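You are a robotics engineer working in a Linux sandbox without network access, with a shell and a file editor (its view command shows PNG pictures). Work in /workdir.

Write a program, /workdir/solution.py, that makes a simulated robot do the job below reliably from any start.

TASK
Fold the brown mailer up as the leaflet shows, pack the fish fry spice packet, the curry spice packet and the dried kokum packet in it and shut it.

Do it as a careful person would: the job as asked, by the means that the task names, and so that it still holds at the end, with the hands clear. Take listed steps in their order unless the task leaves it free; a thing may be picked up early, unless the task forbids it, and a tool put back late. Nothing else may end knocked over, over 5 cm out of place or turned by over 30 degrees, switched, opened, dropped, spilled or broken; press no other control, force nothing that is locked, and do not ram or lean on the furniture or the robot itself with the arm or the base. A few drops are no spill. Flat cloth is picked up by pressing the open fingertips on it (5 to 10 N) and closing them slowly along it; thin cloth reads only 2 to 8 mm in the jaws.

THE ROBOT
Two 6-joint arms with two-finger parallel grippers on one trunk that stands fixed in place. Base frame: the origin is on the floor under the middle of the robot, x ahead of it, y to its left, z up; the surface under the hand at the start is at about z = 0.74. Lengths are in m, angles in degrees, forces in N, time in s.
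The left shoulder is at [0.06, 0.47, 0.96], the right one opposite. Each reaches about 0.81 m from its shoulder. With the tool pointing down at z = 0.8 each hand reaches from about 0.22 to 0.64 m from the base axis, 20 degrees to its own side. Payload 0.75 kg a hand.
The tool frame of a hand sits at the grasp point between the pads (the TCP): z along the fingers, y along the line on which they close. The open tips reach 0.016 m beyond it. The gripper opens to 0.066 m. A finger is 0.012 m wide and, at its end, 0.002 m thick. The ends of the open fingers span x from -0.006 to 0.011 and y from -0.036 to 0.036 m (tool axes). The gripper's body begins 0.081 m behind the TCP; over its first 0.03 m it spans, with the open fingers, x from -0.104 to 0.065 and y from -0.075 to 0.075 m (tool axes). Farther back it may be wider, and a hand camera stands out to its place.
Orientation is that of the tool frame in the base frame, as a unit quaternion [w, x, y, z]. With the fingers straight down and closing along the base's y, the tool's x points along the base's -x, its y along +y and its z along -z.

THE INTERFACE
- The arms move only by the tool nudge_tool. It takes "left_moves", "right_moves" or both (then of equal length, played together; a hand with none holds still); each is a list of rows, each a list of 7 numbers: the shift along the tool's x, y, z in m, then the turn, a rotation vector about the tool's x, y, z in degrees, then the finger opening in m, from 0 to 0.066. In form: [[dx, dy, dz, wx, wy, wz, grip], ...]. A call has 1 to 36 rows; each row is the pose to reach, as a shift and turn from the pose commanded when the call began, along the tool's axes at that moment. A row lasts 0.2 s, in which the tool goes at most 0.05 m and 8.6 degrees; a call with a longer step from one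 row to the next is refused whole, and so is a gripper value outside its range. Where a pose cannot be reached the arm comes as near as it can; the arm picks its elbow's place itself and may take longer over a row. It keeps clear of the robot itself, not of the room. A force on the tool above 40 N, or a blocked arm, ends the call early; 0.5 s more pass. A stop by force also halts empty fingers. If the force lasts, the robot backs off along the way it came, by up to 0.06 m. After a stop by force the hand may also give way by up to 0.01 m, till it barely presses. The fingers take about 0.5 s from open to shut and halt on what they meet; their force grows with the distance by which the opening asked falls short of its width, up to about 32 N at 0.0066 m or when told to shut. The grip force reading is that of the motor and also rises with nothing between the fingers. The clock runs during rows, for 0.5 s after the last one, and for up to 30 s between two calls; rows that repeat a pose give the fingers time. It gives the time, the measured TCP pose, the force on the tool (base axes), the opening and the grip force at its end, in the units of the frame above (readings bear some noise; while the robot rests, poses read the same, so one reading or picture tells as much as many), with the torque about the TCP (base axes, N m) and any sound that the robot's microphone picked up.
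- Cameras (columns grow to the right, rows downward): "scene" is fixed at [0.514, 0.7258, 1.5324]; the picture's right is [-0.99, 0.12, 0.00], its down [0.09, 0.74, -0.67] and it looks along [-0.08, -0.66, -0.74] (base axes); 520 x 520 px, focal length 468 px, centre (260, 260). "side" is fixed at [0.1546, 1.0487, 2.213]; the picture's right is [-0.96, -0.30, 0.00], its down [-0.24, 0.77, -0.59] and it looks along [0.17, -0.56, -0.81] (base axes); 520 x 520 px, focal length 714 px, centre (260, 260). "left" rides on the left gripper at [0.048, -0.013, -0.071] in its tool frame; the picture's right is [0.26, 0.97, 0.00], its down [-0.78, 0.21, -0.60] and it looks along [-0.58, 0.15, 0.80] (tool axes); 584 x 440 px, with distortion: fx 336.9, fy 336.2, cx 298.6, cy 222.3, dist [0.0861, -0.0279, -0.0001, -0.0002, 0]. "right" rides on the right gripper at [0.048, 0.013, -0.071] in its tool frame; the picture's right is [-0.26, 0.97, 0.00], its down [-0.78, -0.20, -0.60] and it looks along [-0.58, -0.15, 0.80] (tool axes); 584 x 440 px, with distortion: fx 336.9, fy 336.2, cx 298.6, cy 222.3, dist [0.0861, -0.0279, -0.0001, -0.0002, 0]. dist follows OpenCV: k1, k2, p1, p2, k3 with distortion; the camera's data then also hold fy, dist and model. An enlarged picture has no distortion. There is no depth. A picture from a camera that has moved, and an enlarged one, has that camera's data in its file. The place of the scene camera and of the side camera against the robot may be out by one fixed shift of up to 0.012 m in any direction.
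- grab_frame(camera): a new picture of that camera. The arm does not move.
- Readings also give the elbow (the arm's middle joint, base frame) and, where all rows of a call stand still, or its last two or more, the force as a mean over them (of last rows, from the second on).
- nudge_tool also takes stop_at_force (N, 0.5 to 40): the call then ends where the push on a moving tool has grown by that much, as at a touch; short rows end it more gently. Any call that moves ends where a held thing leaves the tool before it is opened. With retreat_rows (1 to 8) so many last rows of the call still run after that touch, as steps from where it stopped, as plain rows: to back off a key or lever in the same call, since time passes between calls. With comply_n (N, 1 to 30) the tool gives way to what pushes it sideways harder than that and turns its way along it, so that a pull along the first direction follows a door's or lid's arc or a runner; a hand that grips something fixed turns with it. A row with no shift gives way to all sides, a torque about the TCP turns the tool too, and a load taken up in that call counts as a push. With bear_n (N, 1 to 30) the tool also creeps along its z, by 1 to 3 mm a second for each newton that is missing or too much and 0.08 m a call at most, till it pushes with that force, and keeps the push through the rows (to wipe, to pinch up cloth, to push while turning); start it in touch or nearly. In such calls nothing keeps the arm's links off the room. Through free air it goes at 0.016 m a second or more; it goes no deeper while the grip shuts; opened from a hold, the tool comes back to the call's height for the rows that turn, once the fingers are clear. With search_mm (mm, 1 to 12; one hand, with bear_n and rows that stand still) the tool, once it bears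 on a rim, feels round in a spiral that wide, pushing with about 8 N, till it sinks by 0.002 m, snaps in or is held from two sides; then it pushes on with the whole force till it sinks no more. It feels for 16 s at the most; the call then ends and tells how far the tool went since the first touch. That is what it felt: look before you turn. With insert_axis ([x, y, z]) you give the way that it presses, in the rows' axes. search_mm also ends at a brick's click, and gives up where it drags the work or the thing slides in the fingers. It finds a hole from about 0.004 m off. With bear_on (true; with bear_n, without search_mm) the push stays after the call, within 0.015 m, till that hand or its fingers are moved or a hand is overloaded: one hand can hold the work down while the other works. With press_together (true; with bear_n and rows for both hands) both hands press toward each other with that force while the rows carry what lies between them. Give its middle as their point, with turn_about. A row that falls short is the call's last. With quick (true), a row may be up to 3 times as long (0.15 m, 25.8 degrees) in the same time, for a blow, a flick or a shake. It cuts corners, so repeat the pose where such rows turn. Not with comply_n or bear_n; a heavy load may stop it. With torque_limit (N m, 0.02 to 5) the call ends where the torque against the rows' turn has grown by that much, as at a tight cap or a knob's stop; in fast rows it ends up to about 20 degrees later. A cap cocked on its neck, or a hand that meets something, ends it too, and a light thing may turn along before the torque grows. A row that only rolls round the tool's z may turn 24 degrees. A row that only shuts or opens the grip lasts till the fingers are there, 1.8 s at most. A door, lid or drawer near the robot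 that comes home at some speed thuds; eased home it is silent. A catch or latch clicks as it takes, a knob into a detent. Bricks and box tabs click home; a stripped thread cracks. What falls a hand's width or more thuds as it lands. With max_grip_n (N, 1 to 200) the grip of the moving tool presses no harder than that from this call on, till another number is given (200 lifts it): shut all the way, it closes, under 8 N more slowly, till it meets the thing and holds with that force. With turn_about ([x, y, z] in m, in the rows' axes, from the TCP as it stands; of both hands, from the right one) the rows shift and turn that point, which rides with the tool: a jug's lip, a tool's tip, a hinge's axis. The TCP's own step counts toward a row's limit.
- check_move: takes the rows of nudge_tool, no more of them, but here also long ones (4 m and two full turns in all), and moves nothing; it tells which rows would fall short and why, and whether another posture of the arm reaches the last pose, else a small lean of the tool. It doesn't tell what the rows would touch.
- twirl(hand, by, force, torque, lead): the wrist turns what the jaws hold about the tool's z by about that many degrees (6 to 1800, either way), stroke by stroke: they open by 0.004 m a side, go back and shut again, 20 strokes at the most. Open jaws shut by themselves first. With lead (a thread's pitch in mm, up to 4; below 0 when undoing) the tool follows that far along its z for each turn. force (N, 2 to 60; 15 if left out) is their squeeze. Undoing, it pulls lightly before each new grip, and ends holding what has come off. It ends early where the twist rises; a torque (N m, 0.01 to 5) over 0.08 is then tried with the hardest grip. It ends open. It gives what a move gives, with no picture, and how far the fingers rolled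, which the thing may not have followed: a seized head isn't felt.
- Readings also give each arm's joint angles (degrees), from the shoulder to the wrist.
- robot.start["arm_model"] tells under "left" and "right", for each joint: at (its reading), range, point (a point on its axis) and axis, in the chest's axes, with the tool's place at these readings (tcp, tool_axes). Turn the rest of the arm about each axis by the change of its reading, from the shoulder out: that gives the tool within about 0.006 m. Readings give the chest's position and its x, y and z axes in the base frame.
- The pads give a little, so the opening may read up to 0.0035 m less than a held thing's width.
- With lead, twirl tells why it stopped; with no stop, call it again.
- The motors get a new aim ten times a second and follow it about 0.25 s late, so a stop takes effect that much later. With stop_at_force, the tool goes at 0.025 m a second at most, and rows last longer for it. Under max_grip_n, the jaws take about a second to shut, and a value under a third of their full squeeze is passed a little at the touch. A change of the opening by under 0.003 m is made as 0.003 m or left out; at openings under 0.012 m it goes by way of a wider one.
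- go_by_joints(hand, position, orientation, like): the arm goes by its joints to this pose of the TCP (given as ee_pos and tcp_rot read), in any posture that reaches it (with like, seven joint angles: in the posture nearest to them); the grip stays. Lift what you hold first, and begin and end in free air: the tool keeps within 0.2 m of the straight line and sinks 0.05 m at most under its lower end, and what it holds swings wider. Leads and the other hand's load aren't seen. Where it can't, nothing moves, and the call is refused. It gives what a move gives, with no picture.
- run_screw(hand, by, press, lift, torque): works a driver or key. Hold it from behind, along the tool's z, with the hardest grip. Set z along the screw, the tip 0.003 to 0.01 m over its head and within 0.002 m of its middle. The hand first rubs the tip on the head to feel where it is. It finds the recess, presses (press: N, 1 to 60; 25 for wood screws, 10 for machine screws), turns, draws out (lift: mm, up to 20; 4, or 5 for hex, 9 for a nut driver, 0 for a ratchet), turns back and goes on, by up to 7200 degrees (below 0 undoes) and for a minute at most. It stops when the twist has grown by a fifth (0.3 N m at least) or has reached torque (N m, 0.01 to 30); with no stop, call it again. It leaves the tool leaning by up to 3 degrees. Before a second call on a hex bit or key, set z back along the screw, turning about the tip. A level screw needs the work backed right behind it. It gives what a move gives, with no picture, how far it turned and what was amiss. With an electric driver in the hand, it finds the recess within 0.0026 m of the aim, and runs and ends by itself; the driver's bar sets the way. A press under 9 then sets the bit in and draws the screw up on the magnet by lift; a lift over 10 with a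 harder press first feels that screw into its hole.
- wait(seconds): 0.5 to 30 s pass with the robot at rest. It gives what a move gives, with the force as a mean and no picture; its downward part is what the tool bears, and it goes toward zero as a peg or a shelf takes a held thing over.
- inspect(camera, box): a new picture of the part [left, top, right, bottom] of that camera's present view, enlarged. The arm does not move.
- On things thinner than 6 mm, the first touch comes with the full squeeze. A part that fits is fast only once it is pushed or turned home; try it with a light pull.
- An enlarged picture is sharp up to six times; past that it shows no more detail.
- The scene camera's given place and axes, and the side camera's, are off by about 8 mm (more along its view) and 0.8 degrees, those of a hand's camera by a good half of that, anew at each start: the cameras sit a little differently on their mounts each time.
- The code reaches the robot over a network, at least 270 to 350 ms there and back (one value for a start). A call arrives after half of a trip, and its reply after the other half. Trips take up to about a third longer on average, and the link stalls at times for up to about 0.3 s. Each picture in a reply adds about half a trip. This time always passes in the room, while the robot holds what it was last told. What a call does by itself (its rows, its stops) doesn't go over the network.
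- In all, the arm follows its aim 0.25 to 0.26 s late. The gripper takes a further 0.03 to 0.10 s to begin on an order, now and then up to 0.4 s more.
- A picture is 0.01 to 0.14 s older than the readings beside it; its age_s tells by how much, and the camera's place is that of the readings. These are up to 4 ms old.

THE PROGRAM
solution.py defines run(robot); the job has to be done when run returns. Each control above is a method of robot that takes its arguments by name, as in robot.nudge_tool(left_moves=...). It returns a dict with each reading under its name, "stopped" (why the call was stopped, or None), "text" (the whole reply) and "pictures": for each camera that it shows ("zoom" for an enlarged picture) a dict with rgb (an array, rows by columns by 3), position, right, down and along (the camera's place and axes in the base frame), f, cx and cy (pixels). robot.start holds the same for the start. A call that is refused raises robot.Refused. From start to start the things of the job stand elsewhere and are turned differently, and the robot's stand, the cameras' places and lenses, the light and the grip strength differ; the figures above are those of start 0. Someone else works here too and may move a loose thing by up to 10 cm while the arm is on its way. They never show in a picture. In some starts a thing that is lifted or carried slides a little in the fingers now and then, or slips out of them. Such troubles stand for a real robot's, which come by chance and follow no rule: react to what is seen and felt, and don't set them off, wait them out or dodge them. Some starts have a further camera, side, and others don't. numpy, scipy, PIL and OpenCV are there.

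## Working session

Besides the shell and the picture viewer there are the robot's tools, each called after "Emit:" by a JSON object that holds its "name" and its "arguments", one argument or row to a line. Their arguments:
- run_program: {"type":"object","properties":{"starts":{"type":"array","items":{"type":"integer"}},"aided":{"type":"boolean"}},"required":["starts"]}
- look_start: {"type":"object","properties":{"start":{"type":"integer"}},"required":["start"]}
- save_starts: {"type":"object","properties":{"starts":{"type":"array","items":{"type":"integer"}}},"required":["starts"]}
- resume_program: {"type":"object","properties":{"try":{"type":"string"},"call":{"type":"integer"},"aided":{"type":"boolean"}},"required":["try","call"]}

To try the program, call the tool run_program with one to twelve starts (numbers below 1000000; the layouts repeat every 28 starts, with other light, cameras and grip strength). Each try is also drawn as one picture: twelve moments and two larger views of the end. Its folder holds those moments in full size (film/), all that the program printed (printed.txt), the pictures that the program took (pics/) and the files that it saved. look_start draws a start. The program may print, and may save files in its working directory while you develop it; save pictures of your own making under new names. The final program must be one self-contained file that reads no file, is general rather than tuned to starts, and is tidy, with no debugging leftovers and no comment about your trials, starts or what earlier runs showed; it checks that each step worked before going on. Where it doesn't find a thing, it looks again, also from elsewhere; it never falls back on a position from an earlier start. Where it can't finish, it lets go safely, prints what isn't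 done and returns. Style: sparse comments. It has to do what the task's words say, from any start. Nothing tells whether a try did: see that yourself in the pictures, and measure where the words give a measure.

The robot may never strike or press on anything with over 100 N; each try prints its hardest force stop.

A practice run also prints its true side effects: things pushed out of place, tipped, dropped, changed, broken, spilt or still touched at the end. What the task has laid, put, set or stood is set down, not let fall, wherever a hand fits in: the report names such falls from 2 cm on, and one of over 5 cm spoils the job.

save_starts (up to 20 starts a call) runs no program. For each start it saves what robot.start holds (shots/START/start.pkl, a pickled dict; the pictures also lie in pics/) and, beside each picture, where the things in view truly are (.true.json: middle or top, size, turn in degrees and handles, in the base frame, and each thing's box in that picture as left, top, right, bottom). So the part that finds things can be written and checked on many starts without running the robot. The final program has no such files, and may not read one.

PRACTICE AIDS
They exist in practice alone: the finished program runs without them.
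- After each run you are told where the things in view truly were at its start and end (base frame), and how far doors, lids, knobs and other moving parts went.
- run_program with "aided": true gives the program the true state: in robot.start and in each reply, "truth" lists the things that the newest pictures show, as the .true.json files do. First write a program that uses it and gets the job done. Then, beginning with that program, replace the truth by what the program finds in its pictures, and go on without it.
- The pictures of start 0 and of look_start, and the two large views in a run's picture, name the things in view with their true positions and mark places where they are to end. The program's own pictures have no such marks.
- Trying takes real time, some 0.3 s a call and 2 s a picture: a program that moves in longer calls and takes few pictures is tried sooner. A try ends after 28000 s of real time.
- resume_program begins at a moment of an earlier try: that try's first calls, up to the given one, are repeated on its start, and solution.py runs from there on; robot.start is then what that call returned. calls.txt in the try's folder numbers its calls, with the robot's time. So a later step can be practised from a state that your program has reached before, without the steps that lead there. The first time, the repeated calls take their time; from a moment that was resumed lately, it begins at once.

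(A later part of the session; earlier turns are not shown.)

```bash
cd /workdir; cat src/m_steps.py | sed -n 480,930p
```

```text
    def left_side(self):
        arm, self.doubts = self.left, self.side_states(self.left)
        self.look(arm, (0, 0.16, 0.02), -60, 40, 0.28, **self.doubts)
        if self.scene.angles['back'] < 81.5:
            self.straighten_back()
        flat = sum(self.scene.angles[name] for name in self.doubts) < 8
        if flat and not self.lift_flap(['ltop', 'lin'], (-0.026, 0.2555), 0.0757, 41, 8, tries=4):
            raise Trouble('the left flap stays flat on the table')
        self.roll_over(arm, *(self.under(arm, *point) for point in (
            (0.275, 0.07), (0.27, 0.02), (0.262, 0.005), (0.247, 0.005), (0.235, 0.012), (0.222, 0.04))))

    def left_latch(self):
        self.latch(self.left)
        self.left.go(self.left.shifted(UP * 0.04), self.left.shifted(self.towards(self.left, (0, 0.04, 0.06))))
        self.right.go(self.right.shifted(grip=0.03))
        self.right.go(self.right.shifted(-0.09 * self.right.aim[1][:, 2]))

    def take_wall(self):
        """Take the mailer by its finished left wall."""
        arm = self.left
        self.look(arm, (0, 0, 0.03), -70, 35, 0.3)
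        arm.travel(self.astride(arm, 0.1, 0.11, 0.036))
        arm.go(self.astride(arm, 0.1, 0.04, 0.036), step=0.015)
        arm.go(self.astride(arm, 0.1, 0.04), dwell=0.4)
        self.mark('wall held %.1f' % (arm.width() * 1e3))  #dev
        if not 0.005 < arm.width() < 0.013:
            raise Trouble('the left wall is not in the grip')
        self.held = arm.read()[0] - arm.aim[0]
        self.carry(self.scene.pose)

    def carry(self, goal, tip=0):
        """Move the mailer by its left wall to goal, and stand it there or tip it on its left edge."""
        arm, start, edge = self.left, self.scene.pose, np.array([0, 0.1045, 0])
        turn = rot([-np.radians(tip), 0, 0])
        point = edge + turn @ ([-0.018, 0.1, 0.04] - edge) + UP * self.held[2]
        path = []
        for pose in np.linspace(start, goal, 4)[1:]:
            self.scene.expect_pose(pose)
            path.append(self.at(arm, point, turn @ rot_y(-6) @ tool(-90, 0, -90)))
        if tip or np.any(goal != start):
            arm.go(*[(p + UP * 0.002, *rest) for p, *rest in path], step=0.015, turn=3, dwell=0.2)
        if not tip:
            arm.go(path[-1], push=-UP * 8, step=0.002)
        self.mark('carried')  #dev

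    def put_home(self):
        """Bring the mailer, by its left wall, to where both hands reach it well."""
        if not self.near(self.HOME, 2):
            self.right.travel(self.park(self.right))
            if not self.left.push.any():
                self.take_wall()
            self.carry(self.HOME)
            self.left.go(self.left.shifted(grip=0.036))
            self.leave(self.left, height=0.07)
            self.look(self.left, (0, -0.04, 0.04), -80, 40, 0.3)

    def raise_right(self):
        """Tip the mailer so that a finger gets under its right flap, and bend that up."""
        arm, self.rig.clicks = self.right, 0
        self.look(arm, (0, 0.13, 0.02), -80, 55, 0.27)
        self.carry(self.scene.pose, 12)
        arm.travel(self.under(arm, 0.28, 0.08))
        arm.go(*(self.under(arm, *point) for point in ((0.265, 0.024), (0.232, 0.022), (0.228, 0.046))), step=0.012)
        self.mark('under')  #dev
        self.carry(self.scene.pose)
        path = self.rolling(arm, (30, 14, 42, 0, 0.03), (45, 25, 42, 0, 0.03), (60, 45, 42, 0, 0.03))
        arm.go(*path, step=0.012, dwell=0.6)
        self.mark('raised')  #dev
        arm.go(*path[1::-1], self.under(arm, 0.27, 0.08), step=0.02)
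        self.scene.expect(8, rtop=2, rin=15)
        self.look(arm, (0, 0.14, 0.04), -40, 50, 0.28, rout=(0, 30))
        if self.scene.angles['rout'] > 10:
            self.folded.add('rout')

    def right_ears(self):
        if 'rout' not in self.folded:
            self.take_wall()
            view = (0, 0.09, 0.03), -70, 55, 0.25
            for name, goal in (('rfe', (0.376, 0.24, -4)), ('rbe', (0.355, 0.237, -7))):
                self.carry(np.array(goal))
                if name not in self.folded:
                    self.look(self.right, *view)
                    self.fold_ear(self.right, name, *view)

    def right_flap(self):
        self.doubts = self.side_states(self.right)
        for _ in range(3):
            if 'rout' not in self.folded:
                self.raise_right()
        if 'rout' not in self.folded:
            raise Trouble('the right flap stays flat on the table')

    def hold_wall(self, arm, *view, **guesses):
        """Hook a finger over a finished side wall and press on it."""
        ahead = -0.027 if self.scene.angles[arm.name[0] + 'wing'] > 50 else -0.012
        self.hold(arm, (ahead, 0.085, 0.073), (-75, 55, 0), *view, force=12, **guesses)

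    def right_side(self):
        self.doubts = self.side_states(self.right)
        self.put_home()
        self.hold_wall(self.left, (0, 0.1, 0.04), -40, 45, 0.28, **self.doubts)
        arm, now = self.right, self.scene.angles
        (p, *rest), = self.rolling(arm, (min(now['rout'], 35), min(now['rtop'] + now['rin'], 20), 42, 0, 0.03))
        self.roll_over(arm, *((p + self.towards(arm, (0, y, z)), *rest) for y, z in ((0.07, 0.07), (0.015, 0), (0, 0))))

    def right_latch(self):
        self.latch(self.right)
        self.left.go(self.left.aim, push=-UP * 17, dwell=0.6)
        self.mark('firm')  #dev
        self.leave(self.left, self.right, height=0.07)
        zoom(self)  #dev

    def room(self, *poses):
        """How far a hand keeps from the mailer on its way through poses."""
        panel, ends = LINES[:2]
        turns, shifts = (np.array(a)[panel] for a in zip(*frames(self.scene.angles).values()))
        card = (np.einsum('nij,nkj->nki', turns, ends) + shifts[:, None]).reshape(-1, 3)
        card = card @ rot_z(self.scene.pose[2]).T + self.place((0, 0, 0))
        path = [poses[0], *(step for a, b in zip(poses, poses[1:]) for step in between(a, b, 0.02, 10))]
        points = np.array([(card - p) @ axes for p, axes, _ in path])[:, :, None]
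        return np.linalg.norm(points - np.clip(points, GRIPPER[:, 0], GRIPPER[:, 1]), axis=-1).min()

    def detour(self, pose):
        """Take the right hand a higher way towards a pose where the straight one passes too near the mailer."""
        path = [self.right.aim, *self.right.route(pose)]
        for rise in (0, 0.03, 0.06, 0.1):
            raised = [(p + UP * rise, axes, pose[2]) for p, axes, _ in path]
            if self.room(*raised) > 0.01:
                break
        if rise:
            note('detour', rise, self.room(*path), self.room(*raised))  #dev
            self.right.go(*raised)

    def fly(self, pose):
        self.detour(pose)
        self.right.travel(pose)

    def glance(self, sought, point, heading, slant, distance):
        """Look at a part of the table with the right hand, remember the packets there, and give the sought one."""
        for extra in (0, 0.03, 0.06, 0.12):
            pose = self.right.viewing(np.array(point), heading, slant, distance + extra)
            if self.room(pose) > 0.02 and self.right.nearest(*pose[:2]) is not None:
                break
        else:
            return None, 0
        self.fly(pose)
        self.scene.snap(self.right)
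        fits = {name: self.scene.packet(name, TABLE + 0.012, name == sought)
                for name in PACKETS if name not in self.packed}
        self.spots.update({name: spot for name, (spot, share) in fits.items()
                           if share > (0.7 if name in self.spots else 0.45)})
        note('glance', extra or '', *['%s %.2f %s%s' % (k[:4], s, '' if x is None else terr(k, x), x[4:].round() if x is not None and x[4] else '') for k, (x, s) in fits.items()])  #dev
        return fits[sought]

    def handling(self, spot):
        """Heading, tilt and pose for taking a packet, and point and lean for laying it in; None where none will do.

        The fingers do not fit down to the mailer's floor, so a low packet is held near one end and set on the other.
        """
        arm, floor, askew = self.right, 2 * HALF + PACKET[2] * len(self.packed), rot(np.radians([*spot[4:], 0]))
        x, y, _ = self.local(spot[:3])
        if -0.13 < x < 0.2 and y > -0.17 or np.linalg.norm(spot[4:]) > 25:
            return None
        options = []
        for heading, end, lean, extra in product((spot[3], spot[3] + 180), (1, -1), range(14, 32, 3),
                                                 (0, 0.008, 0.016, 0.022)):
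            height = max(0.038, floor + 0.0065) + extra
            pitch = np.degrees(np.arcsin((height - floor - 0.0065) / 0.078))
            tilt, along = lean - end * pitch, end * (0.028 if pitch > 1 else 0.01)
            axes, target = askew @ tool(heading, tilt), ((0, -along, height), (-90, lean))
            take = spot[:3] + askew @ rot_z(heading) @ [along, 0, -0.001] - axes @ TIP, axes, 0.0
            joints = [arm.solve(p + UP * z, axes)
                      for (p, axes, _), rise in ((take, 0.05), (self.at(arm, *target), 0.1)) for z in (0, rise)]
            off_stand = take[0][0] - 0.11 * axes[0, 2] > 0.255
            if all(q is not None and q[2] > 28 for q in joints) and axes[2, 2] < -0.743 and off_stand:
                strain = 0.1 * abs(joints[0][5] - joints[2][5]) + 6 * max(0, 24 - joints[1][4])
                options.append((abs(tilt) + lean + 3000 * extra + strain, heading, tilt, take, target))
        for _, heading, tilt, (p, axes, _), target in sorted(options, key=lambda option: option[0]):
            if self.room(*((p + shift, axes, 0) for shift in (-0.05 * axes[:, 2], 0, UP * 0.065))) > 0.012:
                return heading, tilt, (p, axes, 0.0), target
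        return None

    def locate(self, name):
        """Find a packet and measure it from close by, with the hand turned as for taking it; None if it isn't seen."""
        for overview in ((0.47, -0.24), (0.36, -0.2), (0.5, -0.4), (0.56, -0.1), (0.33, -0.42), (0.4, 0.05)):
            if name not in self.spots:
                self.glance(name, (*overview, TABLE), 30, 27, 0.42)
            for slant, least in ((27, 0.68), (12, 0.68), (40, 0.68), (27, 0.55)):
                if name not in self.spots:
                    break
                guess = self.spots[name]
                heading, tilt = (self.handling(guess) or (30, 20))[:2]
                spot, share = self.glance(name, guess[:3], heading, min(tilt + slant, 70), 0.23)
                if share > least and np.linalg.norm(spot[:2] - guess[:2]) < 0.03:
                    if not spot[4:].any() or abs(attitude(spot)[:, 2] @ attitude(guess)[:, 2]) > 0.99:
                        del self.spots[name]
                        return spot
            self.spots.pop(name, None)
        return None

    def pull(self, spot):
        """Drag a packet with a fingertip to the nearest place where it can be taken; one that leans, downhill."""
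        arm, ways = self.right, [rot_z(heading)[:, 0] for heading in range(0, 360, 30)]
        flat, axes = np.array([*spot[:2], TABLE + 0.012, spot[3], 0, 0]), attitude(spot)
        for length in (0.012, 0.025, 0.04, 0.06, 0.1):
            good = [way for way in ways if self.handling(flat + np.r_[way * length, 0, 0, 0])]
            if good:
                break
        else:
            raise Trouble('a packet is out of reach')
        way = max(good, key=lambda way: way @ (np.mean(good, 0) + 2 * axes[:, 2] * np.sign(axes[2, 2])))
        pose = arm.pointing(spot[:3] + UP / np.abs(2 * axes[2] / PACKET).max())
        arm.travel(self.view(arm, *self.SIDE_VIEW))
        self.fly((pose[0] + UP * 0.06, *pose[1:]))
        self.press({arm: pose}, 5)
        arm.go(arm.shifted(way * (length + 0.018)), push=2.5 * way - 5 * UP, step=0.008)
        self.leave(arm)

    def take(self, pose):
        """Grasp a packet and lift it; tell whether it is held."""
        arm, (p, axes, _) = self.right, pose
        self.fly((p - axes[:, 2] * 0.05, axes, OPEN))
        arm.go((p - axes[:, 2] * 0.018, axes, OPEN), step=0.015, dwell=0.2)
        arm.settle()
        arm.go((p, axes, OPEN), step=0.005)
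        self.mark('down %s' % ((arm.read()[0] - pose[0]) @ axes * 1e3).round(1))  #dev
        if arm.read()[0][2] < p[2] + 0.005:
            arm.grip(0, 18)
        self.mark('gripped %.1f' % (arm.width() * 1e3))  #dev
        if not self.holding():
            arm.grip(OPEN)
        arm.go(arm.shifted(UP * 0.02), arm.shifted(UP * 0.065), step=0.02)
        return self.holding()

    def holding(self):
        return 0.048 < self.right.width() < 0.061

    def lay(self, point, lean):
        """Carry the held packet in from the right, past the lid, and set it down in the mailer."""
        self.look(self.left)
        arm, (p, axes, _) = self.right, self.at(self.right, point, lean)
        above = p + UP * (0.13 - point[2])
        beside = above + self.towards(arm, (-0.01, 0.22, 0)), axes, 0.0
        self.detour(beside)
        arm.go(*arm.route(beside), (above, axes, 0.0), step=0.045, turn=8.4)
        if self.holding():
            arm.go((p + UP * 0.03, axes, 0.0), step=0.02)
            arm.settle()
            arm.go((p, axes, 0.0), step=0.006)
            self.mark('laid %s w %.1f' % (((arm.read()[0] - p) * 1e3).round(1), arm.width() * 1e3))  #dev
        arm.grip(0.061)
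        arm.go((above, axes, 0.061), step=0.02)

    def inside(self, name):
        """Look into the mailer and tell whether the packet lies there."""
        self.fly(self.view(self.right, *self.FLOOR_VIEW))
        self.look(self.right)
        spot, share = self.scene.packet(name, TABLE + 0.011 + PACKET[2] * len(self.packed))
        note('inside', name, share, '' if spot is None else terr(name, spot), tpack(name))  #dev
        return share > 0.3 and np.all(np.abs(self.local(spot[:3])) < [0.04, 0.07, 0.065])

    def pack(self):
        """Pack the packets one by one; one that cannot be taken where it lies waits for the others."""
        def watch():
            self.rig.travel({self.left: self.view(self.left, (0, 0.1, 0.03), -80, 50, 0.36),
                             self.right: self.view(self.right, *self.FLOOR_VIEW)})
            self.look(self.right)

        self.doubts, self.spots = {}, {}
        watch()
        if not self.near(self.HOME, 2):
            self.put_home()
            watch()
        waiting, postponed = [name for name in PACKETS if name not in self.packed], set()
        for _ in range(12):
            name = waiting[0]
            self.right.travel(self.view(self.right, *self.SIDE_VIEW))
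            spot = self.locate(name)
            plan = None if spot is None else self.handling(spot)
            if plan:
                self.source = plan[2]
                if self.take(plan[2]):
                    self.lay(*plan[3])
                self.source = None
            if self.inside(name):
                self.packed.append(waiting.pop(0))
                if not waiting:
                    zoom(self)  #dev
                    return
            elif not plan and name not in postponed and len(waiting) > 1:
                postponed.add(name)
                waiting.append(waiting.pop(0))
            elif spot is None:
                raise Trouble(f'the {name} packet is not to be seen')
            elif not plan:
                self.pull(spot)
        raise Trouble(f'the {waiting[0]} packet is not in the mailer')

    def fold_tuck(self):
        """Bend the tuck flap in, and leave the lid upright."""
        def by_tuck(*stations):
            return [self.by_flap('tuck', (0.264, 0.066), 0, 90, back=89, lid=lid, tuck=tuck) for lid, tuck in stations]

        self.doubts = dict(lid=(-30, 3, 25, 50, 90), tuck=(0, 70, 70, 65, 88))
        winged = max(self.scene.angles['lwing'], self.scene.angles['rwing']) > 50
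        if self.scene.angles['lid'] > 15:
            self.look(self.left, *self.LID_VIEW, trust=10, **self.doubts)
        elif not winged:
            self.put_home()
        for _ in range(4):
            lid, tuck = self.scene.angles['lid'], self.scene.angles['tuck']
            if tuck > 55 and (-8 < lid < 15 or lid > 60):
                return
            if not self.right.push.any():
                self.hold_wall(self.right, (0.08, 0.03, 0.13), -45, 65, 0.3)
                lid, tuck = self.scene.angles['lid'], self.scene.angles['tuck']
            if winged:
                self.lead(by_tuck((lid, tuck), (lid / 2, 75), (-2, 80)), 2, by_tuck((3, 70)))
                self.folded -= {'lwing', 'rwing'}
            else:
                self.lead(by_tuck((lid, tuck), (lid + 10, max(tuck, 30)), (-8, max(tuck, 60)), (4, 95), (16, 130)), 3,
                          by_tuck((8, 100), (3, 75)))
                self.scene.expect(8, lwing=-5, rwing=-5)
            self.look(self.left, (0.04, 0.03, 0.12), -55, 70, 0.3, lid=(lid, 3, 3, 3), tuck=(tuck, 45, 90, 72))
        raise Trouble('the tuck flap does not stay bent')

    def fold_wing(self, arm, other):
        """Fold a lid wing in; the other hand bears on the front wall's middle, or the mailer would turn about it."""
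        def stand_by():
            if other.push.any():
                self.leave(other, height=0.04)
            other.travel(self.at(other, (-0.065, 0.17, 0.15), lean))

        name, lean = arm.name[0] + 'wing', (-38, 38, 0)
        if name in self.folded:
            return
        self.doubts = {name: (0, 30, 70)}
        for _ in range(3):
            stand_by()
            self.hold(other, (-0.042, 0, 0.067), lean, (0.04, 0.05, 0.11), -55, 70, 0.28, force=13)
            now = self.scene.angles
            lid = max(now['lid'] + 4, 3)
            crease = on({**now, 'lid': lid}, 'lid', 0.172, 0.0924)
            if self.fold_in(arm, crease, rot_y(90 - now['back'] - lid), -1, (0.052, 0.036), 1.7, 0.025):
                self.folded.add(name)
                self.scene.expect(2, **{name: 94, 'lid': lid - 4})
                return stand_by()
            self.scene.expect(8, lid=lid)
            self.take_stock()
        raise Trouble(f'the {arm.name} wing does not fold in')

    def left_wing(self):
        self.fold_wing(self.left, self.right)

    def right_wing(self):
        self.fold_wing(self.right, self.left)
        self.right.travel(self.park(self.right))
        zoom(self)  #dev

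    def ridge(self, lid, tuck, on_lid, on_tuck, gap=0.0):
        """Pose of the left hand with one fingertip on the lid's outer face and the other on the tuck flap's."""
        angles = {'back': 89, 'lid': lid, 'tuck': tuck}
        a, b = (on(angles, name, 0.224 + x, 0.02, -0.003 - gap) for name, x in (('lid', -on_lid), ('tuck', on_tuck)))
        lean = rot_y(-np.degrees(np.arctan2(a[2] - b[2], a[0] - b[0]))) @ tool(-90, np.interp(lid, (0, 40), (35, 8)), 0)
        return self.at(self.left, a, lean, min(OPEN, np.linalg.norm(a - b)), 1)

    def on_lid(self, lid, turn):
        point = on({'back': 89, 'lid': lid}, 'lid', 0.188, 0.02, -0.004)
        return self.at(self.left, point, rot_y(turn) @ tool(-90, 8, 0), OPEN, 1)

    def lower_lid(self):
        """Bring the lid down with the tuck flap held well in, so that it passes behind the front wall."""
        arm, lid, tuck = self.left, self.scene.angles['lid'], self.scene.angles['tuck']
        p, axes, grip = self.ridge(lid, tuck, 0.02, 0.035, 0.007)
        arm.travel((p - 0.06 * axes[:, 2] + UP * 0.03, axes, grip))
        arm.go((p - 0.03 * axes[:, 2], axes, grip), (p, axes, grip), step=0.015)
        self.mark('astride')  #dev
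        stations = (15, tuck, 0.025, 0.036), (28, 95, 0.032, 0.038), (38, 116, 0.036, 0.038)
        arm.go(*(self.ridge(*station) for station in stations), step=0.008, turn=5)
        self.mark('tuck in')  #dev
        for station in ((50, 116, 0.036, 0.038), (66, 111, 0.036, 0.035)):
            arm.go(self.ridge(*station), push=-UP * 2.5, step=0.005)
            self.mark((station, (arm.read()[0] - arm.aim[0]).round(3)))  #dev

    def shut(self):
        arm, self.doubts = self.left, dict(lid=(3, 25, 50, 75, 90), tuck=(70, 70, 65, 95, 88))
        self.look(arm, (0.02, 0.05, 0.11), -65, 65, 0.28)
        if self.scene.angles['lid'] < 60:
            self.lower_lid()
        else:
            p, axes, grip = self.on_lid(73, -12)
            arm.travel((p + UP * 0.05, axes, grip))
        for station in ((73, -12), (82, 0), (91, 8)):
            arm.go(self.on_lid(*station), push=-UP * 3, step=0.006, turn=4)
            self.mark((station, (arm.read()[0] - arm.aim[0]).round(3)))  #dev
        arm.go(arm.aim, push=-UP * 17, dwell=2)
        self.mark('pressed %d' % self.rig.clicks)  #dev
        self.leave(arm)
        self.mark('left')  #dev
        self.scene.expect(5, lwing=92, rwing=92)
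        self.look(arm, *self.LID_VIEW, trust=15, lid=(25, 50, 75, 90), tuck=(72, 60, 95, 90))
        zoom(self)  #dev
        if self.scene.angles['back'] + self.scene.angles['lid'] < 175:
            raise Trouble('the lid does not stay shut')

    def withdraw(self):
        """Put back a packet that is still held, let go of the mailer and take both hands away."""
        if self.source and self.holding():
            p, axes, _ = self.source
            self.leave(self.right, height=max(0.005, TABLE + 0.15 - self.right.read()[0][2]))
            self.right.go(*self.right.route((p + UP * 0.06, axes, 0.0)), (p, axes, 0.0), step=0.02)
            self.right.grip(OPEN)
        self.source = None
        for arm in sorted((self.left, self.right), key=lambda arm: arm.push.any()):
            p, axes = arm.read()
            grip = min(OPEN, arm.width() + 0.02 * (arm.width() > 0.001))
            arm.go((p, axes, grip), dwell=0.4)
            if p[2] < TABLE + 0.2:
                back = p - 0.04 * axes[:, 2] + UP * 0.01
                arm.go((p + UP * 0.003, axes, grip), (back, axes, grip), (back + UP * 0.06, axes, grip), step=0.02)
        for arm in (self.left, self.right):
            arm.travel(self.park(arm))

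    def take_stock(self):
        self.withdraw()
        self.look(self.left, (0.04, 0.03, 0.05), -60, 50, 0.34, **self.doubts)

    def carry_out(self, steps, tries=5):
        """Go through steps; after trouble, let go, see how things stand and go through them again."""
        for tried in range(tries):
            try:
                if tried:
                    self.take_stock()
                for step in steps:
                    step(self)
                return
            except Trouble:
                if tried == tries - 1:
                    raise

    TASKS = {
        'find the mailer': (find,),
        'fold up the front, back and left walls': (back_wall, front_wall, hold_front, left_ears, left_side, left_latch),
        'fold up the right wall': (right_ears, right_flap, right_side, right_latch),
        'pack the packets': (pack,),
        'shut the lid': (fold_tuck, left_wing, right_wing, shut),
    }
```

```bash
cd /workdir; cat src/a_core.py src/b_model.py src/n_run.py
```

```text
"""Folds a roll-end mailer, packs three packets into it and shuts it."""
import re
from itertools import product

import cv2
import numpy as np
from scipy.linalg import block_diag
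from scipy.ndimage import gaussian_filter1d, minimum_filter1d
from scipy.optimize import least_squares
from scipy.spatial.transform import Rotation

TABLE = 0.74
OPEN = 0.066
TIP = np.array([0.0028, 0, 0.016])
UP = np.array([0.0, 0.0, 1.0])
GRIPPER = np.array([[(-0.016, -0.048, -0.02), (0.016, 0.048, 0.016)],  # boxes round the open hand, in tool axes
                    [(-0.03, -0.062, -0.08), (0.027, 0.062, -0.02)],
                    [(-0.027, -0.075, -0.107), (0.027, 0.075, -0.08)],
                    [(0.03, -0.032, -0.1), (0.065, 0.032, -0.071)],
                    [(-0.108, -0.024, -0.14), (-0.04, 0.024, -0.09)],
                    [(-0.04, -0.035, -0.23), (0.03, 0.035, -0.1)]])


class Trouble(Exception):
    """A step that could not be done."""


def rot(vector):
    return cv2.Rodrigues(np.asarray(vector, float))[0]


def rotvec(matrix):
    return Rotation.from_matrix(matrix).as_rotvec()


def rot_y(degrees):
    c, s = np.cos(np.radians(degrees)), np.sin(np.radians(degrees))
    return np.array([[c, 0, s], [0, 1, 0], [-s, 0, c]])


def rot_z(degrees):
    c, s = np.cos(np.radians(degrees)), np.sin(np.radians(degrees))
    return np.array([[c, -s, 0], [s, c, 0], [0, 0, 1]])


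def tool(heading, tilt=0, roll=0):
    """Tool axes: the fingers lean out of the vertical by tilt, towards heading."""
    return rot_z(heading) @ rot_y(180 - tilt) @ rot_z(roll)


def lowest(axes):
    """How far a fingertip's lowest corner lies under its middle."""
    return np.abs(axes[2, :2]) @ [0.0047, 0.002]


def clear_of_stand(p, axes):
    """Whether the gripper's body keeps off the robot's stand."""
    corners = p + np.array(list(product((-0.03, 0.06), (-0.075, 0.075), (-0.081, -0.115)))) @ axes.T
    return np.maximum(corners[:, 0] - 0.175, corners[:, 2] - 0.835).min() > 0


def between(a, b, step, turn):
    """Poses (position, axes, opening) after a, up to b, in even steps."""
    w = rotvec(a[1].T @ b[1])
    n = int(np.ceil(max(1, np.linalg.norm(b[0] - a[0]) / step, np.degrees(np.linalg.norm(w)) / turn)))
    return [(a[0] + (b[0] - a[0]) * t, a[1] @ rot(w * t), a[2] + (b[2] - a[2]) * t)
            for t in np.arange(1, n + 1) / n]


# ---------------------------------------------------------------- arms

class Arm:
    """One arm, with its sag, joint friction and softness allowed for."""

    UPPER, BEND, FORE, HAND = 0.30594, 11.31, 0.3, 0.1996
    LOW = np.array([-172, -100, 5, -172, 8, -172])
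    HIGH = np.array([172, 68, 175, 172, 123, 172])
    STIFFNESS = np.array([1.1, 5.5, 4.3, 1.0, 1.0, 0.2])

    def __init__(self, rig, name):
        self.rig, self.name = rig, name
        self.side = 1 if name == 'left' else -1
        self.shoulder = np.array([0.06, 0.47 * self.side, 0.96])
        self.error = np.zeros(9)
        self.way = np.zeros(6)
        self.reset(min(OPEN, self.width()))

    def reset(self, grip):
        self.sent, self.aim = (*self.reading(), grip), (*self.read(), grip)
        self.q = self.strained = self.joints()
        self.push, self.unsure = np.zeros(3), True

    def reading(self):
        w, x, y, z = self.rig.state[self.name + '_tcp_rot']
        return np.array(self.rig.state[self.name + '_ee_pos']), Rotation.from_quat([x, y, z, w]).as_matrix()

    def read(self, error=None):
        """Where the tool truly is, given the errors of the six joint readings and of the shoulder's place."""
        error = self.error if error is None else error
        p, axes = self.reading()
        (a, plain), (b, true) = self.links(self.joints())[:2], self.links(self.joints() + error[:6])[:2]
        return p + b - a + error[6:], true @ plain.T @ axes

    def tip(self, finger=0):
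        """Where one fingertip, or the middle between both, truly is."""
        p, axes = self.read()
        return p + axes @ (TIP + [0, self.side * finger * self.width() / 2, 0])

    def joints(self):
        return np.delete(self.rig.state[self.name + '_joint angles'], 2)

    def width(self):
        return self.rig.state[self.name + '_width']

    def force(self):
        return np.array(self.rig.state[self.name + '_contact_force'])

    def links(self, q):
        """Tool position and axes, and each joint's point and axis."""
        waist = rot_z(-self.side * q[0])
        upper = waist @ rot_y(q[1])
        fore = upper @ rot_y(q[2])
        rolled = fore @ rot_z(-self.side * q[3])
        axes = rolled @ rot_y(q[4]) @ rot_z(-self.side * q[5])
        elbow = self.shoulder + upper @ [0.06, 0, 0.3]
        wrist = elbow + fore[:, 2] * self.FORE
        points = np.array([self.shoulder, self.shoulder, elbow, wrist, wrist, wrist])
        spins = np.array([-self.side * UP, waist[:, 1], waist[:, 1], -self.side * fore[:, 2],
                          rolled[:, 1], -self.side * axes[:, 2]])
        return wrist + axes[:, 2] * self.HAND, axes, points, spins

    def solve(self, p, axes, slack=0):
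        """Joint readings for a true tool pose, or None; the last joint may stay short by slack."""
        d = p - self.error[6:] - axes[:, 2] * self.HAND - self.shoulder
        span = np.linalg.norm(d)
        if not 0.12 < span < self.UPPER + self.FORE - 0.006:
            return None
        heading = np.degrees(np.arctan2(d[1], d[0]))
        slope = np.degrees(np.arccos(d[2] / span))
        upper, fore = (np.degrees(np.arccos((a * a + span * span - b * b) / (2 * a * span)))
                       for a, b in ((self.UPPER, self.FORE), (self.FORE, self.UPPER)))
        lift = slope - upper - self.BEND
        m = (rot_z(heading) @ rot_y(slope + fore)).T @ axes
        a, b, c = np.degrees([np.arctan2(m[1, 2], m[0, 2]), np.arccos(np.clip(m[2, 2], -1, 1)),
                              np.arctan2(m[2, 1], -m[2, 0])])
        q = np.array([-self.side * heading, lift, slope + fore - lift, -self.side * a, b, -self.side * c])
        q -= self.error[:6]
        q[5] = np.clip(q[5], -170, 170) if abs(q[5]) < 170 + slack else q[5]
        return q if np.all((q > self.LOW) & (q < self.HIGH)) else None

    def nearest(self, p, axes):
        """Joint readings for a pose or None, with the tool leaning a little about its tip where that is needed."""
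        tip = p + axes @ TIP
        spin = np.cross(axes[:, 2], tip - self.shoulder)
        for lean in np.arange(0, 12, 0.5):
            leaning = rot(spin * np.radians(lean) / np.linalg.norm(spin)) @ axes
            q = self.solve(tip - leaning @ TIP, leaning, 9)
            if q is not None:
                if lean or abs(q[5]) == 170: say('LEAN', self.name, lean, q[5].round(), tip.round(2))  #dev
                return q
        return None

    def reach(self, pose):
        q = self.nearest(*pose[:2])
        if q is None:
            raise Trouble(f'the {self.name} hand cannot reach {pose[0].round(2)}')
        return q

    def pointing(self, tip):
        """A pose for dragging with the shut fingers; near the shoulder they lean back, or friction wedges them down."""
        out = (tip - self.shoulder)[:2]
        tilt = np.interp(np.linalg.norm(out), (0.38, 0.5, 0.72), (-12, 14, 40))
        axes = tool(np.degrees(np.arctan2(out[1], out[0])), tilt)
        return tip - axes @ TIP, axes, 0.0

    def viewing(self, point, heading, slant, distance):
        """Pose from which the hand's camera sees a point between the open fingers."""
        axes = tool(heading, slant - 27)
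        camera, sight = np.array([[0.048, -0.013 * self.side, -0.071], [-0.455, 0.117 * self.side, 0.883]])
        p = point - axes @ (camera + sight * distance)
        wrist = p - axes[:, 2] * self.HAND - self.shoulder
        out = np.linalg.norm(wrist[:2])
        excess = 1 - np.clip(out, 0.165, np.sqrt(0.58 ** 2 - wrist[2] ** 2)) / out
        return p - wrist * [excess, excess, 0], axes, OPEN

    def command(self, pose, push):
        """The pose to ask for so that the arm rests at pose and pushes with push."""
        q = self.reach(pose)
        p, _, points, spins = self.links(q)
        lever = np.cross(spins, p - points)
        strained = q + lever @ push / self.STIFFNESS
        self.way = np.clip(self.way + (strained - self.strained) / 0.1, -1, 1)
        self.q, self.strained = q, strained
        elbow, wrist, hand = (np.hypot(*(x - self.shoulder)[:2]) for x in (points[2], points[3], p))
        load = 0.4 * elbow + 0.4 * wrist + 0.2 * hand
        sag = np.array([0, 3.35 * load, 1.35 * (0.7 * wrist + 0.3 * hand - elbow),
                        -1.5 * lever[3, 2], -lever[4, 2], 0])
        friction = np.array([0.15, 0.05 + 2 * load, 0.43, 0.18, 0.2, 0.18])
        return (*self.links(strained - sag + friction * self.way)[:2], pose[2])

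    def rows(self, poses, push=(0, 0, 0), step=0.035, turn=7.5, dwell=0):
        """Rows through the poses; the push goes over evenly into the new one."""
        path = [self.aim]
        for pose in poses:
            path += between(path[-1], pose, step, turn)
        quick = 3 if step > 0.05 else 1
        rows = [self.sent]
        for i, pose in enumerate(path[1:], 1):
            now = self.push + (np.array(push) - self.push) * i / (len(path) - 1)
            rows += between(rows[-1], self.command(pose, now), 0.049 * quick, 8.5 * quick)
        self.aim, self.sent, self.push = path[-1], rows[-1], np.array(push, float)
        return rows[1:] + rows[-1:] * round(dwell / 0.2)

    def go(self, *poses, **options):
        self.rig.go({self: poses}, **options)

    def settle(self):
        """Work off an error that friction has left, by stepping aside and back."""
        error = self.read()[0] - self.aim[0]
        if np.linalg.norm(error) > 0.002:
            self.go(self.shifted(-error * 0.005 / np.linalg.norm(error)), self.aim, step=0.003)

    def grip(self, opening, force=200):
        move = self.sent, self.rows([self.shifted(grip=opening)], self.push, dwell=0.4)
        self.rig.play({self: move}, max_grip_n=force)

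    def shifted(self, shift=(0, 0, 0), grip=None):
        return self.aim[0] + shift, self.aim[1], self.aim[2] if grip is None else grip

    def route(self, pose):
        """Poses on the straight way in joint space to a pose."""
        goal = self.reach(pose)
        n = int(np.abs(goal - self.q).max() / 17) + 1
        poses = []
        for t in np.arange(1, n + 1) / n:
            p, axes = self.links(self.q + (goal - self.q) * t + self.error[:6])[:2]
            p += self.error[6:]
            p[2] = max(p[2], min(pose[0][2], self.aim[0][2]))
            poses.append((p, axes, pose[2]))
        return poses

    def travel(self, pose):
        self.rig.travel({self: pose})

    def jump(self, pose):
        """Go by joints, after which the commanded pose is known exactly."""
        p, axes, _ = self.command(pose, np.zeros(3))
        x, y, z, w = map(float, Rotation.from_matrix(axes).as_quat())
        self.rig.call('go_by_joints', hand=self.name, position=p.tolist(), orientation=[w, x, y, z],
                      like=np.insert(self.q, 2, 0).tolist())
        self.sent, self.aim, self.push = (p, axes, self.aim[2]), (*pose[:2], self.aim[2]), np.zeros(3)
        self.unsure = False
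        self.rig.log([self])  #dev


class Rig:
    """The robot's two arms and its latest readings."""

    def __init__(self, robot):
        self.robot, self.state = robot, robot.start
        self.left, self.right = Arm(self, 'left'), Arm(self, 'right')
        self.clicks = 0

    def call(self, control, **arguments):
        try:
            self.state = getattr(self.robot, control)(**arguments)
        except self.robot.Refused as refusal:
            self.restart(self.left, self.right)
            raise Trouble(f'a move was refused: {refusal}') from None

    def restart(self, *stopped):
        """A stop leaves both arms slack: go on from their readings, and let the other hand press again."""
        pressing = {arm: (arm.aim, arm.push) for arm in (self.left, self.right)
                    if arm not in stopped and arm.push.any()}
        for arm in (self.left, self.right):
            arm.reset(arm.aim[2])
        for arm, (aim, push) in pressing.items():
            arm.go(aim, push=push)

    def play(self, moves, **options):
        """Play the rows of one or both arms: {arm: (pose commanded before, rows)}."""
        count = max(len(rows) for _, rows in moves.values())
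        left = {arm: [start] + rows + rows[-1:] * (count - len(rows)) for arm, (start, rows) in moves.items()}
        while count > 0:
            call = {arm.name + '_moves': [
                [*map(float, (*(axes.T @ (q - p)), *np.degrees(rotvec(axes.T @ r)), np.clip(grip, 0, OPEN)))]
                for q, r, grip in rows[:36]] for arm, ((p, axes, _), *rows) in left.items()}
            self.call('nudge_tool', **call, **options)
            self.log(moves)  #dev
            self.clicks += 'click' in self.state.get('heard', '')
            short = {arm: text for arm in left for key, text in self.state.items()
                     if arm.name + ' hand out of reach' in key}
            for arm in short:
                arm.unsure = True
            stop = self.state['stopped']
            if not stop:
                done = min([int(re.search(r'\d+', text)[0]) for text in short.values()], default=36)
                left = {arm: rows[done:] for arm, rows in left.items()}
            elif 'left the tool' in stop:
                row = int(re.search(r'row (\d+)', stop)[1])
                left = {arm: left[arm][max(1, row - 1):] if arm in left else [arm.sent] * (count + 2 - max(2, row))
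                        for arm in (self.left, self.right)}
                left = {arm: [(*arm.reading(), rows[0][2])] + rows for arm, rows in left.items()}
            else:
                self.restart(*moves)
                raise Trouble('a move was cut short')
            count = min(map(len, left.values())) - 1

    def go(self, paths, push=(0, 0, 0), **options):
        """Move one or both arms through their poses: {arm: poses}."""
        self.play({arm: (arm.sent, arm.rows(poses, push[arm] if isinstance(push, dict) else push, **options))
                   for arm, poses in paths.items()})

    def travel(self, goals):
        """Move one or both arms quickly through free air: {arm: pose}."""
        self.play({arm: (arm.sent, arm.rows(arm.route(pose), step=0.09, turn=22, dwell=0.2))
                   for arm, pose in goals.items()}, quick=True)
        for arm in goals:
            if arm.unsure or np.linalg.norm((arm.read()[0] - arm.aim[0]) / [0.009, 0.009, 0.0055]) > 1:
                note('jump', arm.name, arm.unsure, ((arm.read()[0] - arm.aim[0]) * 1e3).round())  #dev
                arm.jump(arm.aim)


# ---------------------------------------------------------------- the mailer's shape

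def die_cut():
    """Panels of the flat blank: parent, a point on the crease, its axis, outline.

    The frame's origin is the middle of the base; x runs from front to back, y to the left.
    """
    def rect(x0, x1, y0, y1):
        return [(x0, y0), (x1, y0), (x1, y1), (x0, y1)]

    panels = {
        'base': (None, None, None, rect(-0.0515, 0.0515, -0.103, 0.103)),
        'front': ('base', (-0.0515, 0), (0, 1), rect(-0.125, -0.0515, -0.1, 0.1)),
        'back': ('base', (0.0515, 0), (0, -1), rect(0.0515, 0.125, -0.1, 0.1)),
        'lid': ('back', (0.125, 0), (0, -1), rect(0.125, 0.224, -0.0924, 0.0924)),
        'tuck': ('lid', (0.224, 0), (0, -1), [(0.224, -0.088), (0.272, -0.088), (0.286, -0.082), (0.292, -0.068),
                                              (0.292, 0.068), (0.286, 0.082), (0.272, 0.088), (0.224, 0.088)]),
    }
    ear = [(0.0545, 0.1), (0.1225, 0.1), (0.1225, 0.12), (0.105, 0.148), (0.0545, 0.148)]
    for n, s in (('l', 1), ('r', -1)):
        for name, parent, outline in (
                ('fe', 'front', [(-x, y) for x, y in ear]),
                ('be', 'back', ear),
                ('out', 'base', rect(-0.053, 0.053, 0.1032, 0.1763)),
                ('top', n + 'out', rect(-0.049, 0.049, 0.1763, 0.1833)),
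                ('in', n + 'top', [(-0.049, 0.1833), (0.049, 0.1833), (0.0465, 0.2555), (-0.0465, 0.2555)]),
                ('wing', 'lid', [(0.127, 0.0924), (0.217, 0.0924), (0.194, 0.156), (0.17, 0.155), (0.143, 0.126)])):
            panels[n + name] = (parent, (0, s * outline[0][1]), (s, 0), [(x, s * y) for x, y in outline])
    return panels


PANELS = die_cut()
HALF = 0.0015
SLOT = 0.0972


def frames(angles):
    """Turn and shift of each panel, for crease angles in degrees."""
    result = {'base': (np.eye(3), UP * HALF)}
    for name, (parent, point, axis, _) in PANELS.items():
        if parent:
            axes, shift = result[parent]
            turn, point = rot(np.radians(angles.get(name, 0)) * np.array([*axis, 0])), np.array([*point, 0])
            result[name] = (axes @ turn, shift + axes @ (point - turn @ point))
    return result


def on(angles, name, x, y, z=0.0):
    """Where a point of the flat blank gets to."""
    axes, shift = frames(angles)[name]
    return axes @ [x, y, z] + shift


def run(robot):
    job, tasks = Job(robot), list(Job.TASKS)
    try:
        while tasks:
            job.carry_out(Job.TASKS[tasks[0]])
            tasks.pop(0)
    except Exception as trouble:
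        print(f'Not done: {"; ".join(tasks)}. Reason: {trouble}.')
    for _ in range(3):
        try:
            return job.withdraw()
        except Trouble as trouble:
            print(f'The hands are not clear yet: {trouble}.')
```

```bash
cd /workdir; cut -c1-260 runs/093_start127/notes.txt | sed -n '/right_side/,$p' | head -80; ls runs/093_start127 | head -30
```

```text
212 429s >> right_side
215 carried | 331 107 -1 2/0 back=90 front=90 lbe=90 lfe=90 lid=-32 lin=86 lout=90 ltop=94 lwing=-3 rbe=94 rfe=93
219 look l 129/m116 -1 2 0.7 front=90(90) back=90(90) lid=-31(-32) lfe=89(90) lbe=90(90) lout=91(90) ltop=91(93) lin=90(86) lwing=-3(-3)? rfe=95 rbe=96 rout=22 rtop=9? rin=8(3)? rwing=-8
224 look r 34/70/65/54/124/128/131 0 3 0.2 front=90(90) back=90(90) lid=-30(-32) lfe=89(90) lbe=90(90) lout=91(90) ltop=91(95) lin=90(85) lwing=-2(-3) rfe=91(93) rbe=98 rout=23 rtop=14? rin=5(3)? rwing=-8
hold off [-2.  1.  5.]
226 rolled | 332 107 -1 2/0 lbe=90 lfe=90 lin=85 lout=90 ltop=95 lwing=-3 rbe=94 rfe=93 rin=59 rout=90 rtop=99
226 462s >> right_latch
228 pinched up [ -17.9 -103.9   17. ] low [-17.9 -95.6  17. ] F [0. 3. 2.] click 0 | 333 107 -1 2/0 lbe=90 lfe=90 lin=84 lout=90 ltop=95 lwing=-3 rbe=90 rfe=90 rin=110 rout=90 rtop=70
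230 pushed up [ -17.7 -117.4   21.5] low [-17.8 -95.8  21.7] F [ 3. 12. -4.] click 0 | 332 107 1 2/1 lbe=90 lfe=90 lin=85 lout=90 ltop=95 lwing=-3 rbe=90 rfe=90 rin=110 rout=90 rtop=70
231 dragged up [ -19.  -117.4   15.5] low [-18.9 -96.1  15.7] F [1. 7. 5.] click 1 | 331 106 -1 1/0 lbe=90 lfe=90 lin=85 lout=90 ltop=95 lwing=-3 rbe=90 rfe=90 rin=100 rout=90 rtop=80
233 hover up [  29.  -102.3   87.2] low [-12.3 -90.1  65.1] F [ 2. 12. -3.] click 1 | 332 106 0 2/0 lbe=90 lfe=90 lin=85 lout=90 ltop=95 rbe=90 rfe=90 rin=99 rout=90 rtop=81 rwing=-10
234 landed up [  27.8 -102.5   77.9] low [-13.1 -90.4  56. ] F [-2.  1.  4.] click 1 | 332 106 -1 2/0 lbe=90 lfe=89 lin=85 lout=90 ltop=95 rbe=90 rfe=90 rin=99 rout=90 rtop=81 rwing=-10
235 closed up [ 28.5 -98.5  76.6] low [-13.2 -90.5  53.8] F [ 0. 12.  7.] click 1 | 332 106 -1 2/0 lbe=90 lfe=90 lin=85 lout=90 ltop=95 rbe=90 rfe=90 rin=98 rout=90 rtop=82 rwing=-10
236 pressed up [ 28.3 -98.5  75.2] low [-14.8 -90.5  51.8] F [-3.  9. 27.] click 1 | 332 106 -1 2/0 lbe=89 lfe=89 lin=85 lout=90 ltop=95 rbe=90 rfe=90 rin=86 rout=90 rtop=95 rwing=-10
239 firm | 332 106 0 2/0 lbe=90 lfe=90 lin=84 lout=90 ltop=95 lwing=-3 rbe=90 rfe=90 rin=86 rout=90 rtop=94
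241 491s >> pack
243 look r 155 0 2 1.0 front=90(90) back=90(90) lid=-32(-32) tuck=-3(0) lfe=90 lbe=90 lout=91 ltop=91(95) lin=90 rfe=89(90) rbe=89(90) rout=90(90) rtop=90(94) rin=89(86) rwing=-8(-10)?
glance  fish 0.78 5 1 3 2 curr 0.96 3 3 8 1 drie 0.94 4 5 5 1
glance  fish 0.96 5 3 -1 1 curr 0.82 5 4 1 2 drie 0.48 13 6 -5 1
251 down [-0.2 -0.1 -1.3] | 331 109 0 2/0 lbe=90 lfe=90 lin=85 lout=90 ltop=95 lwing=-3 rbe=90 rfe=90 rout=90 rtop=94
252 gripped 55.3 | 331 109 0 2/0 lbe=90 lfe=90 lin=85 lout=90 ltop=95 lwing=-3 rbe=90 rfe=90 rout=90 rtop=94
254 look l 152 1 -1 0.7 front=90 back=90 lid=-33 lfe=90(90) lbe=90(90) lout=91(90) ltop=91(95) lin=90(85) lwing=-6(-3) rfe=89(90) rbe=89 rout=90(90) rtop=90(94) rin=90 rwing=-11(-10)
258 laid [-0.6 -0.4  2.6] w 55.3 | 331 109 0 2/0 back=90 front=90 lbe=90 lfe=90 lid=-32 lin=85 lout=90 ltop=95 rin=86 rout=90 rtop=94
262 look r -9/m-38 36 133 10.7 front=90(85) back=90(85) lid=-33(-33)? lfe=90(89) lbe=90(89) lout=91(90) ltop=91(94) lin=90(86) lwing=-6? rfe=89 rbe=89 rout=90(90) rtop=90(93) rin=90(87) rwing=-11?
264 look r -0/m23 113 225 30.7 front=90(85) back=90(85) lid=-33(-33)? lfe=90(89) lbe=90(89) lout=91(90) ltop=91(94) lin=90(86) lwing=-6? rfe=89 rbe=89 rout=90(90) rtop=90(93) rin=90(87) rwing=-11?
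266 look r 8/m-39 192 128 60.7 front=90(85) back=90(85) lid=-33(-33)? lfe=90(89) lbe=90(89) lout=91(90) ltop=91(94) lin=90(86) lwing=-6? rfe=89 rbe=89 rout=90(90) rtop=90(93) rin=90(87) rwing=-11?
268 look r -33/m-3 17 265 5.7 front=90(85) back=90(85) lid=-33(-33)? lfe=90(89) lbe=90(89) lout=91(90) ltop=91(94) lin=90(86) lwing=-6? rfe=89 rbe=89 rout=90(90) rtop=90(93) rin=90(87) rwing=-11?
TROUBLE the mailer is not to be seen [('pack', 1594), ('inside', 1566), ('look', 883)]
269 536s >> trouble1
275 look l -31/m-5 65 358 48.7 front=90(85) back=90(85) lid=-33(-33)? lfe=90(89) lbe=90(89) lout=91(90) ltop=91(94) lin=90(86) lwing=-6? rfe=89 rbe=89 rout=90(90) rtop=90(93) rin=90(87) rwing=-11?
277 look l -62/m5 65 358 48.7 front=90(85) back=90(85) lid=-33(-33)? lfe=90(89) lbe=90(89) lout=91(90) ltop=91(94) lin=90(86) lwing=-6? rfe=89 rbe=89 rout=90(90) rtop=90(93) rin=90(87) rwing=-11?
279 look l -64/m18 66 359 48.7 front=90(85) back=90(85) lid=-33(-33)? lfe=90(89) lbe=90(89) lout=91(90) ltop=91(94) lin=90(86) lwing=-6? rfe=89 rbe=89 rout=90(90) rtop=90(93) rin=90(87) rwing=-11?
281 look l -58/m3 66 359 48.7 front=90(85) back=90(85) lid=-33(-33)? lfe=90(89) lbe=90(89) lout=91(90) ltop=91(94) lin=90(86) lwing=-6? rfe=89 rbe=89 rout=90(90) rtop=90(93) rin=90(87) rwing=-11?
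TROUBLE the mailer is not to be seen [('take_stock', 1735), ('look', 883)]
282 556s >> trouble2
288 look l -37/m-6 66 359 48.7 front=90(85) back=90(85) lid=-33(-33)? lfe=90(89) lbe=90(89) lout=91(90) ltop=91(94) lin=90(86) lwing=-6? rfe=89 rbe=89 rout=90(90) rtop=90(93) rin=90(87) rwing=-11?
290 look l -66/m14 65 359 48.7 front=90(85) back=90(85) lid=-33(-33)? lfe=90(89) lbe=90(89) lout=91(90) ltop=91(94) lin=90(86) lwing=-6? rfe=89 rbe=89 rout=90(90) rtop=90(93) rin=90(87) rwing=-11?
292 look l -58/m-2 65 359 48.7 front=90(85) back=90(85) lid=-33(-33)? lfe=90(89) lbe=90(89) lout=91(90) ltop=91(94) lin=90(86) lwing=-6? rfe=89 rbe=89 rout=90(90) rtop=90(93) rin=90(87) rwing=-11?
294 look l -58/m5 65 359 48.7 front=90(85) back=90(85) lid=-33(-33)? lfe=90(89) lbe=90(89) lout=91(90) ltop=91(94) lin=90(86) lwing=-6? rfe=89 rbe=89 rout=90(90) rtop=90(93) rin=90(87) rwing=-11?
TROUBLE the mailer is not to be seen [('take_stock', 1735), ('look', 883)]
295 576s >> trouble3
301 look l -49/m-3 66 359 48.7 front=90(85) back=90(85) lid=-33(-33)? lfe=90(89) lbe=90(89) lout=91(90) ltop=91(93) lin=90(86) lwing=-6? rfe=89 rbe=89 rout=90(90) rtop=90(92) rin=90(87) rwing=-11?
303 look l -63/m11 65 359 48.7 front=90(85) back=90(85) lid=-33(-33)? lfe=90(89) lbe=90(89) lout=91(90) ltop=91(93) lin=90(86) lwing=-6? rfe=89 rbe=89 rout=90(90) rtop=90(92) rin=90(87) rwing=-11?
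305 look l -57/m-5 65 359 48.7 front=90(85) back=90(85) lid=-33(-33)? lfe=90(89) lbe=90(89) lout=91(90) ltop=91(93) lin=90(86) lwing=-6? rfe=89 rbe=89 rout=90(90) rtop=90(92) rin=90(87) rwing=-11?
307 look l -54/m-4 65 359 48.7 front=90(85) back=90(85) lid=-33(-33)? lfe=90(89) lbe=90(89) lout=91(90) ltop=91(93) lin=90(86) lwing=-6? rfe=89 rbe=89 rout=90(90) rtop=90(92) rin=90(87) rwing=-11?
TROUBLE the mailer is not to be seen [('take_stock', 1735), ('look', 883)]
308 596s >> trouble4
314 look l -50/m-7 66 360 48.7 front=90(85) back=90(85) lid=-33(-33)? lfe=90(89) lbe=90(89) lout=91(90) ltop=91(93) lin=90(86) lwing=-6? rfe=89 rbe=89 rout=90(90) rtop=90(92) rin=90(87) rwing=-11?
316 look l -69/m-2 66 361 48.7 front=90(85) back=90(85) lid=-33(-33)? lfe=90(89) lbe=90(89) lout=91(90) ltop=91(93) lin=90(86) lwing=-6? rfe=89 rbe=89 rout=90(90) rtop=90(92) rin=90(87) rwing=-11?
318 look l -53/m28 275 298 111.4 front=90(85) back=90(85) lid=-48(-33) tuck=-5? lfe=90(89) lbe=90(89) lout=91(90) ltop=91(93) lin=90(86) lwing=-6? rfe=89 rbe=89 rout=90(90) rtop=90(92) rin=90(87) rwing=-8
318 612s >> pack4
320 look r -13/m3 266 301 90.4 front=90(89) back=90(89) lid=-48(-32)? tuck=-5(-0)? lfe=90(90) lbe=90(90) lout=91(90) ltop=91(92) lin=90(87) lwing=-6(-3)? rfe=89 rbe=89 rout=90 rtop=90 rin=90 rwing=-8?
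322 look r -3/m-56 266 301 90.4 front=90 back=90(89) lid=-48(-32)? tuck=-5(-0)? lfe=90(90) lbe=90(90) lout=91(90) ltop=91(92) lin=90(87) lwing=-6(-3)? rfe=89 rbe=89 rout=90 rtop=90 rin=90 rwing=-8(-9)?
jump right False [-2. -1.  6.]
325 look r -36/m1 266 301 90.4 front=90 back=90(89) lid=-48(-32)? tuck=-5(-0)? lfe=90(90) lbe=90(90) lout=91(90) ltop=91(92) lin=90(87) lwing=-6(-3)? rfe=89 rbe=89 rout=90 rtop=90 rin=90 rwing=-8(-9)?
jump right False [-1. -2.  6.]
328 look r -0/m-22 266 301 90.4 front=90 back=90(89) lid=-48(-32)? tuck=-5(-0)? lfe=90(90) lbe=90(90) lout=91(90) ltop=91(92) lin=90(87) lwing=-6(-3)? rfe=89 rbe=89 rout=90 rtop=90 rin=90 rwing=-8(-9)?
TROUBLE the mailer is not to be seen [('pack', 1579), ('watch', 1576), ('look', 883)]
FAILED Trouble('the mailer is not to be seen') [('pack', 1579), ('watch', 1576), ('look', 883)]
before.pkl
calls.txt
check.pkl
film
film.png
log.pkl
log.txt
notes.txt
pics
printed.txt
shots.pkl
solution.py
```

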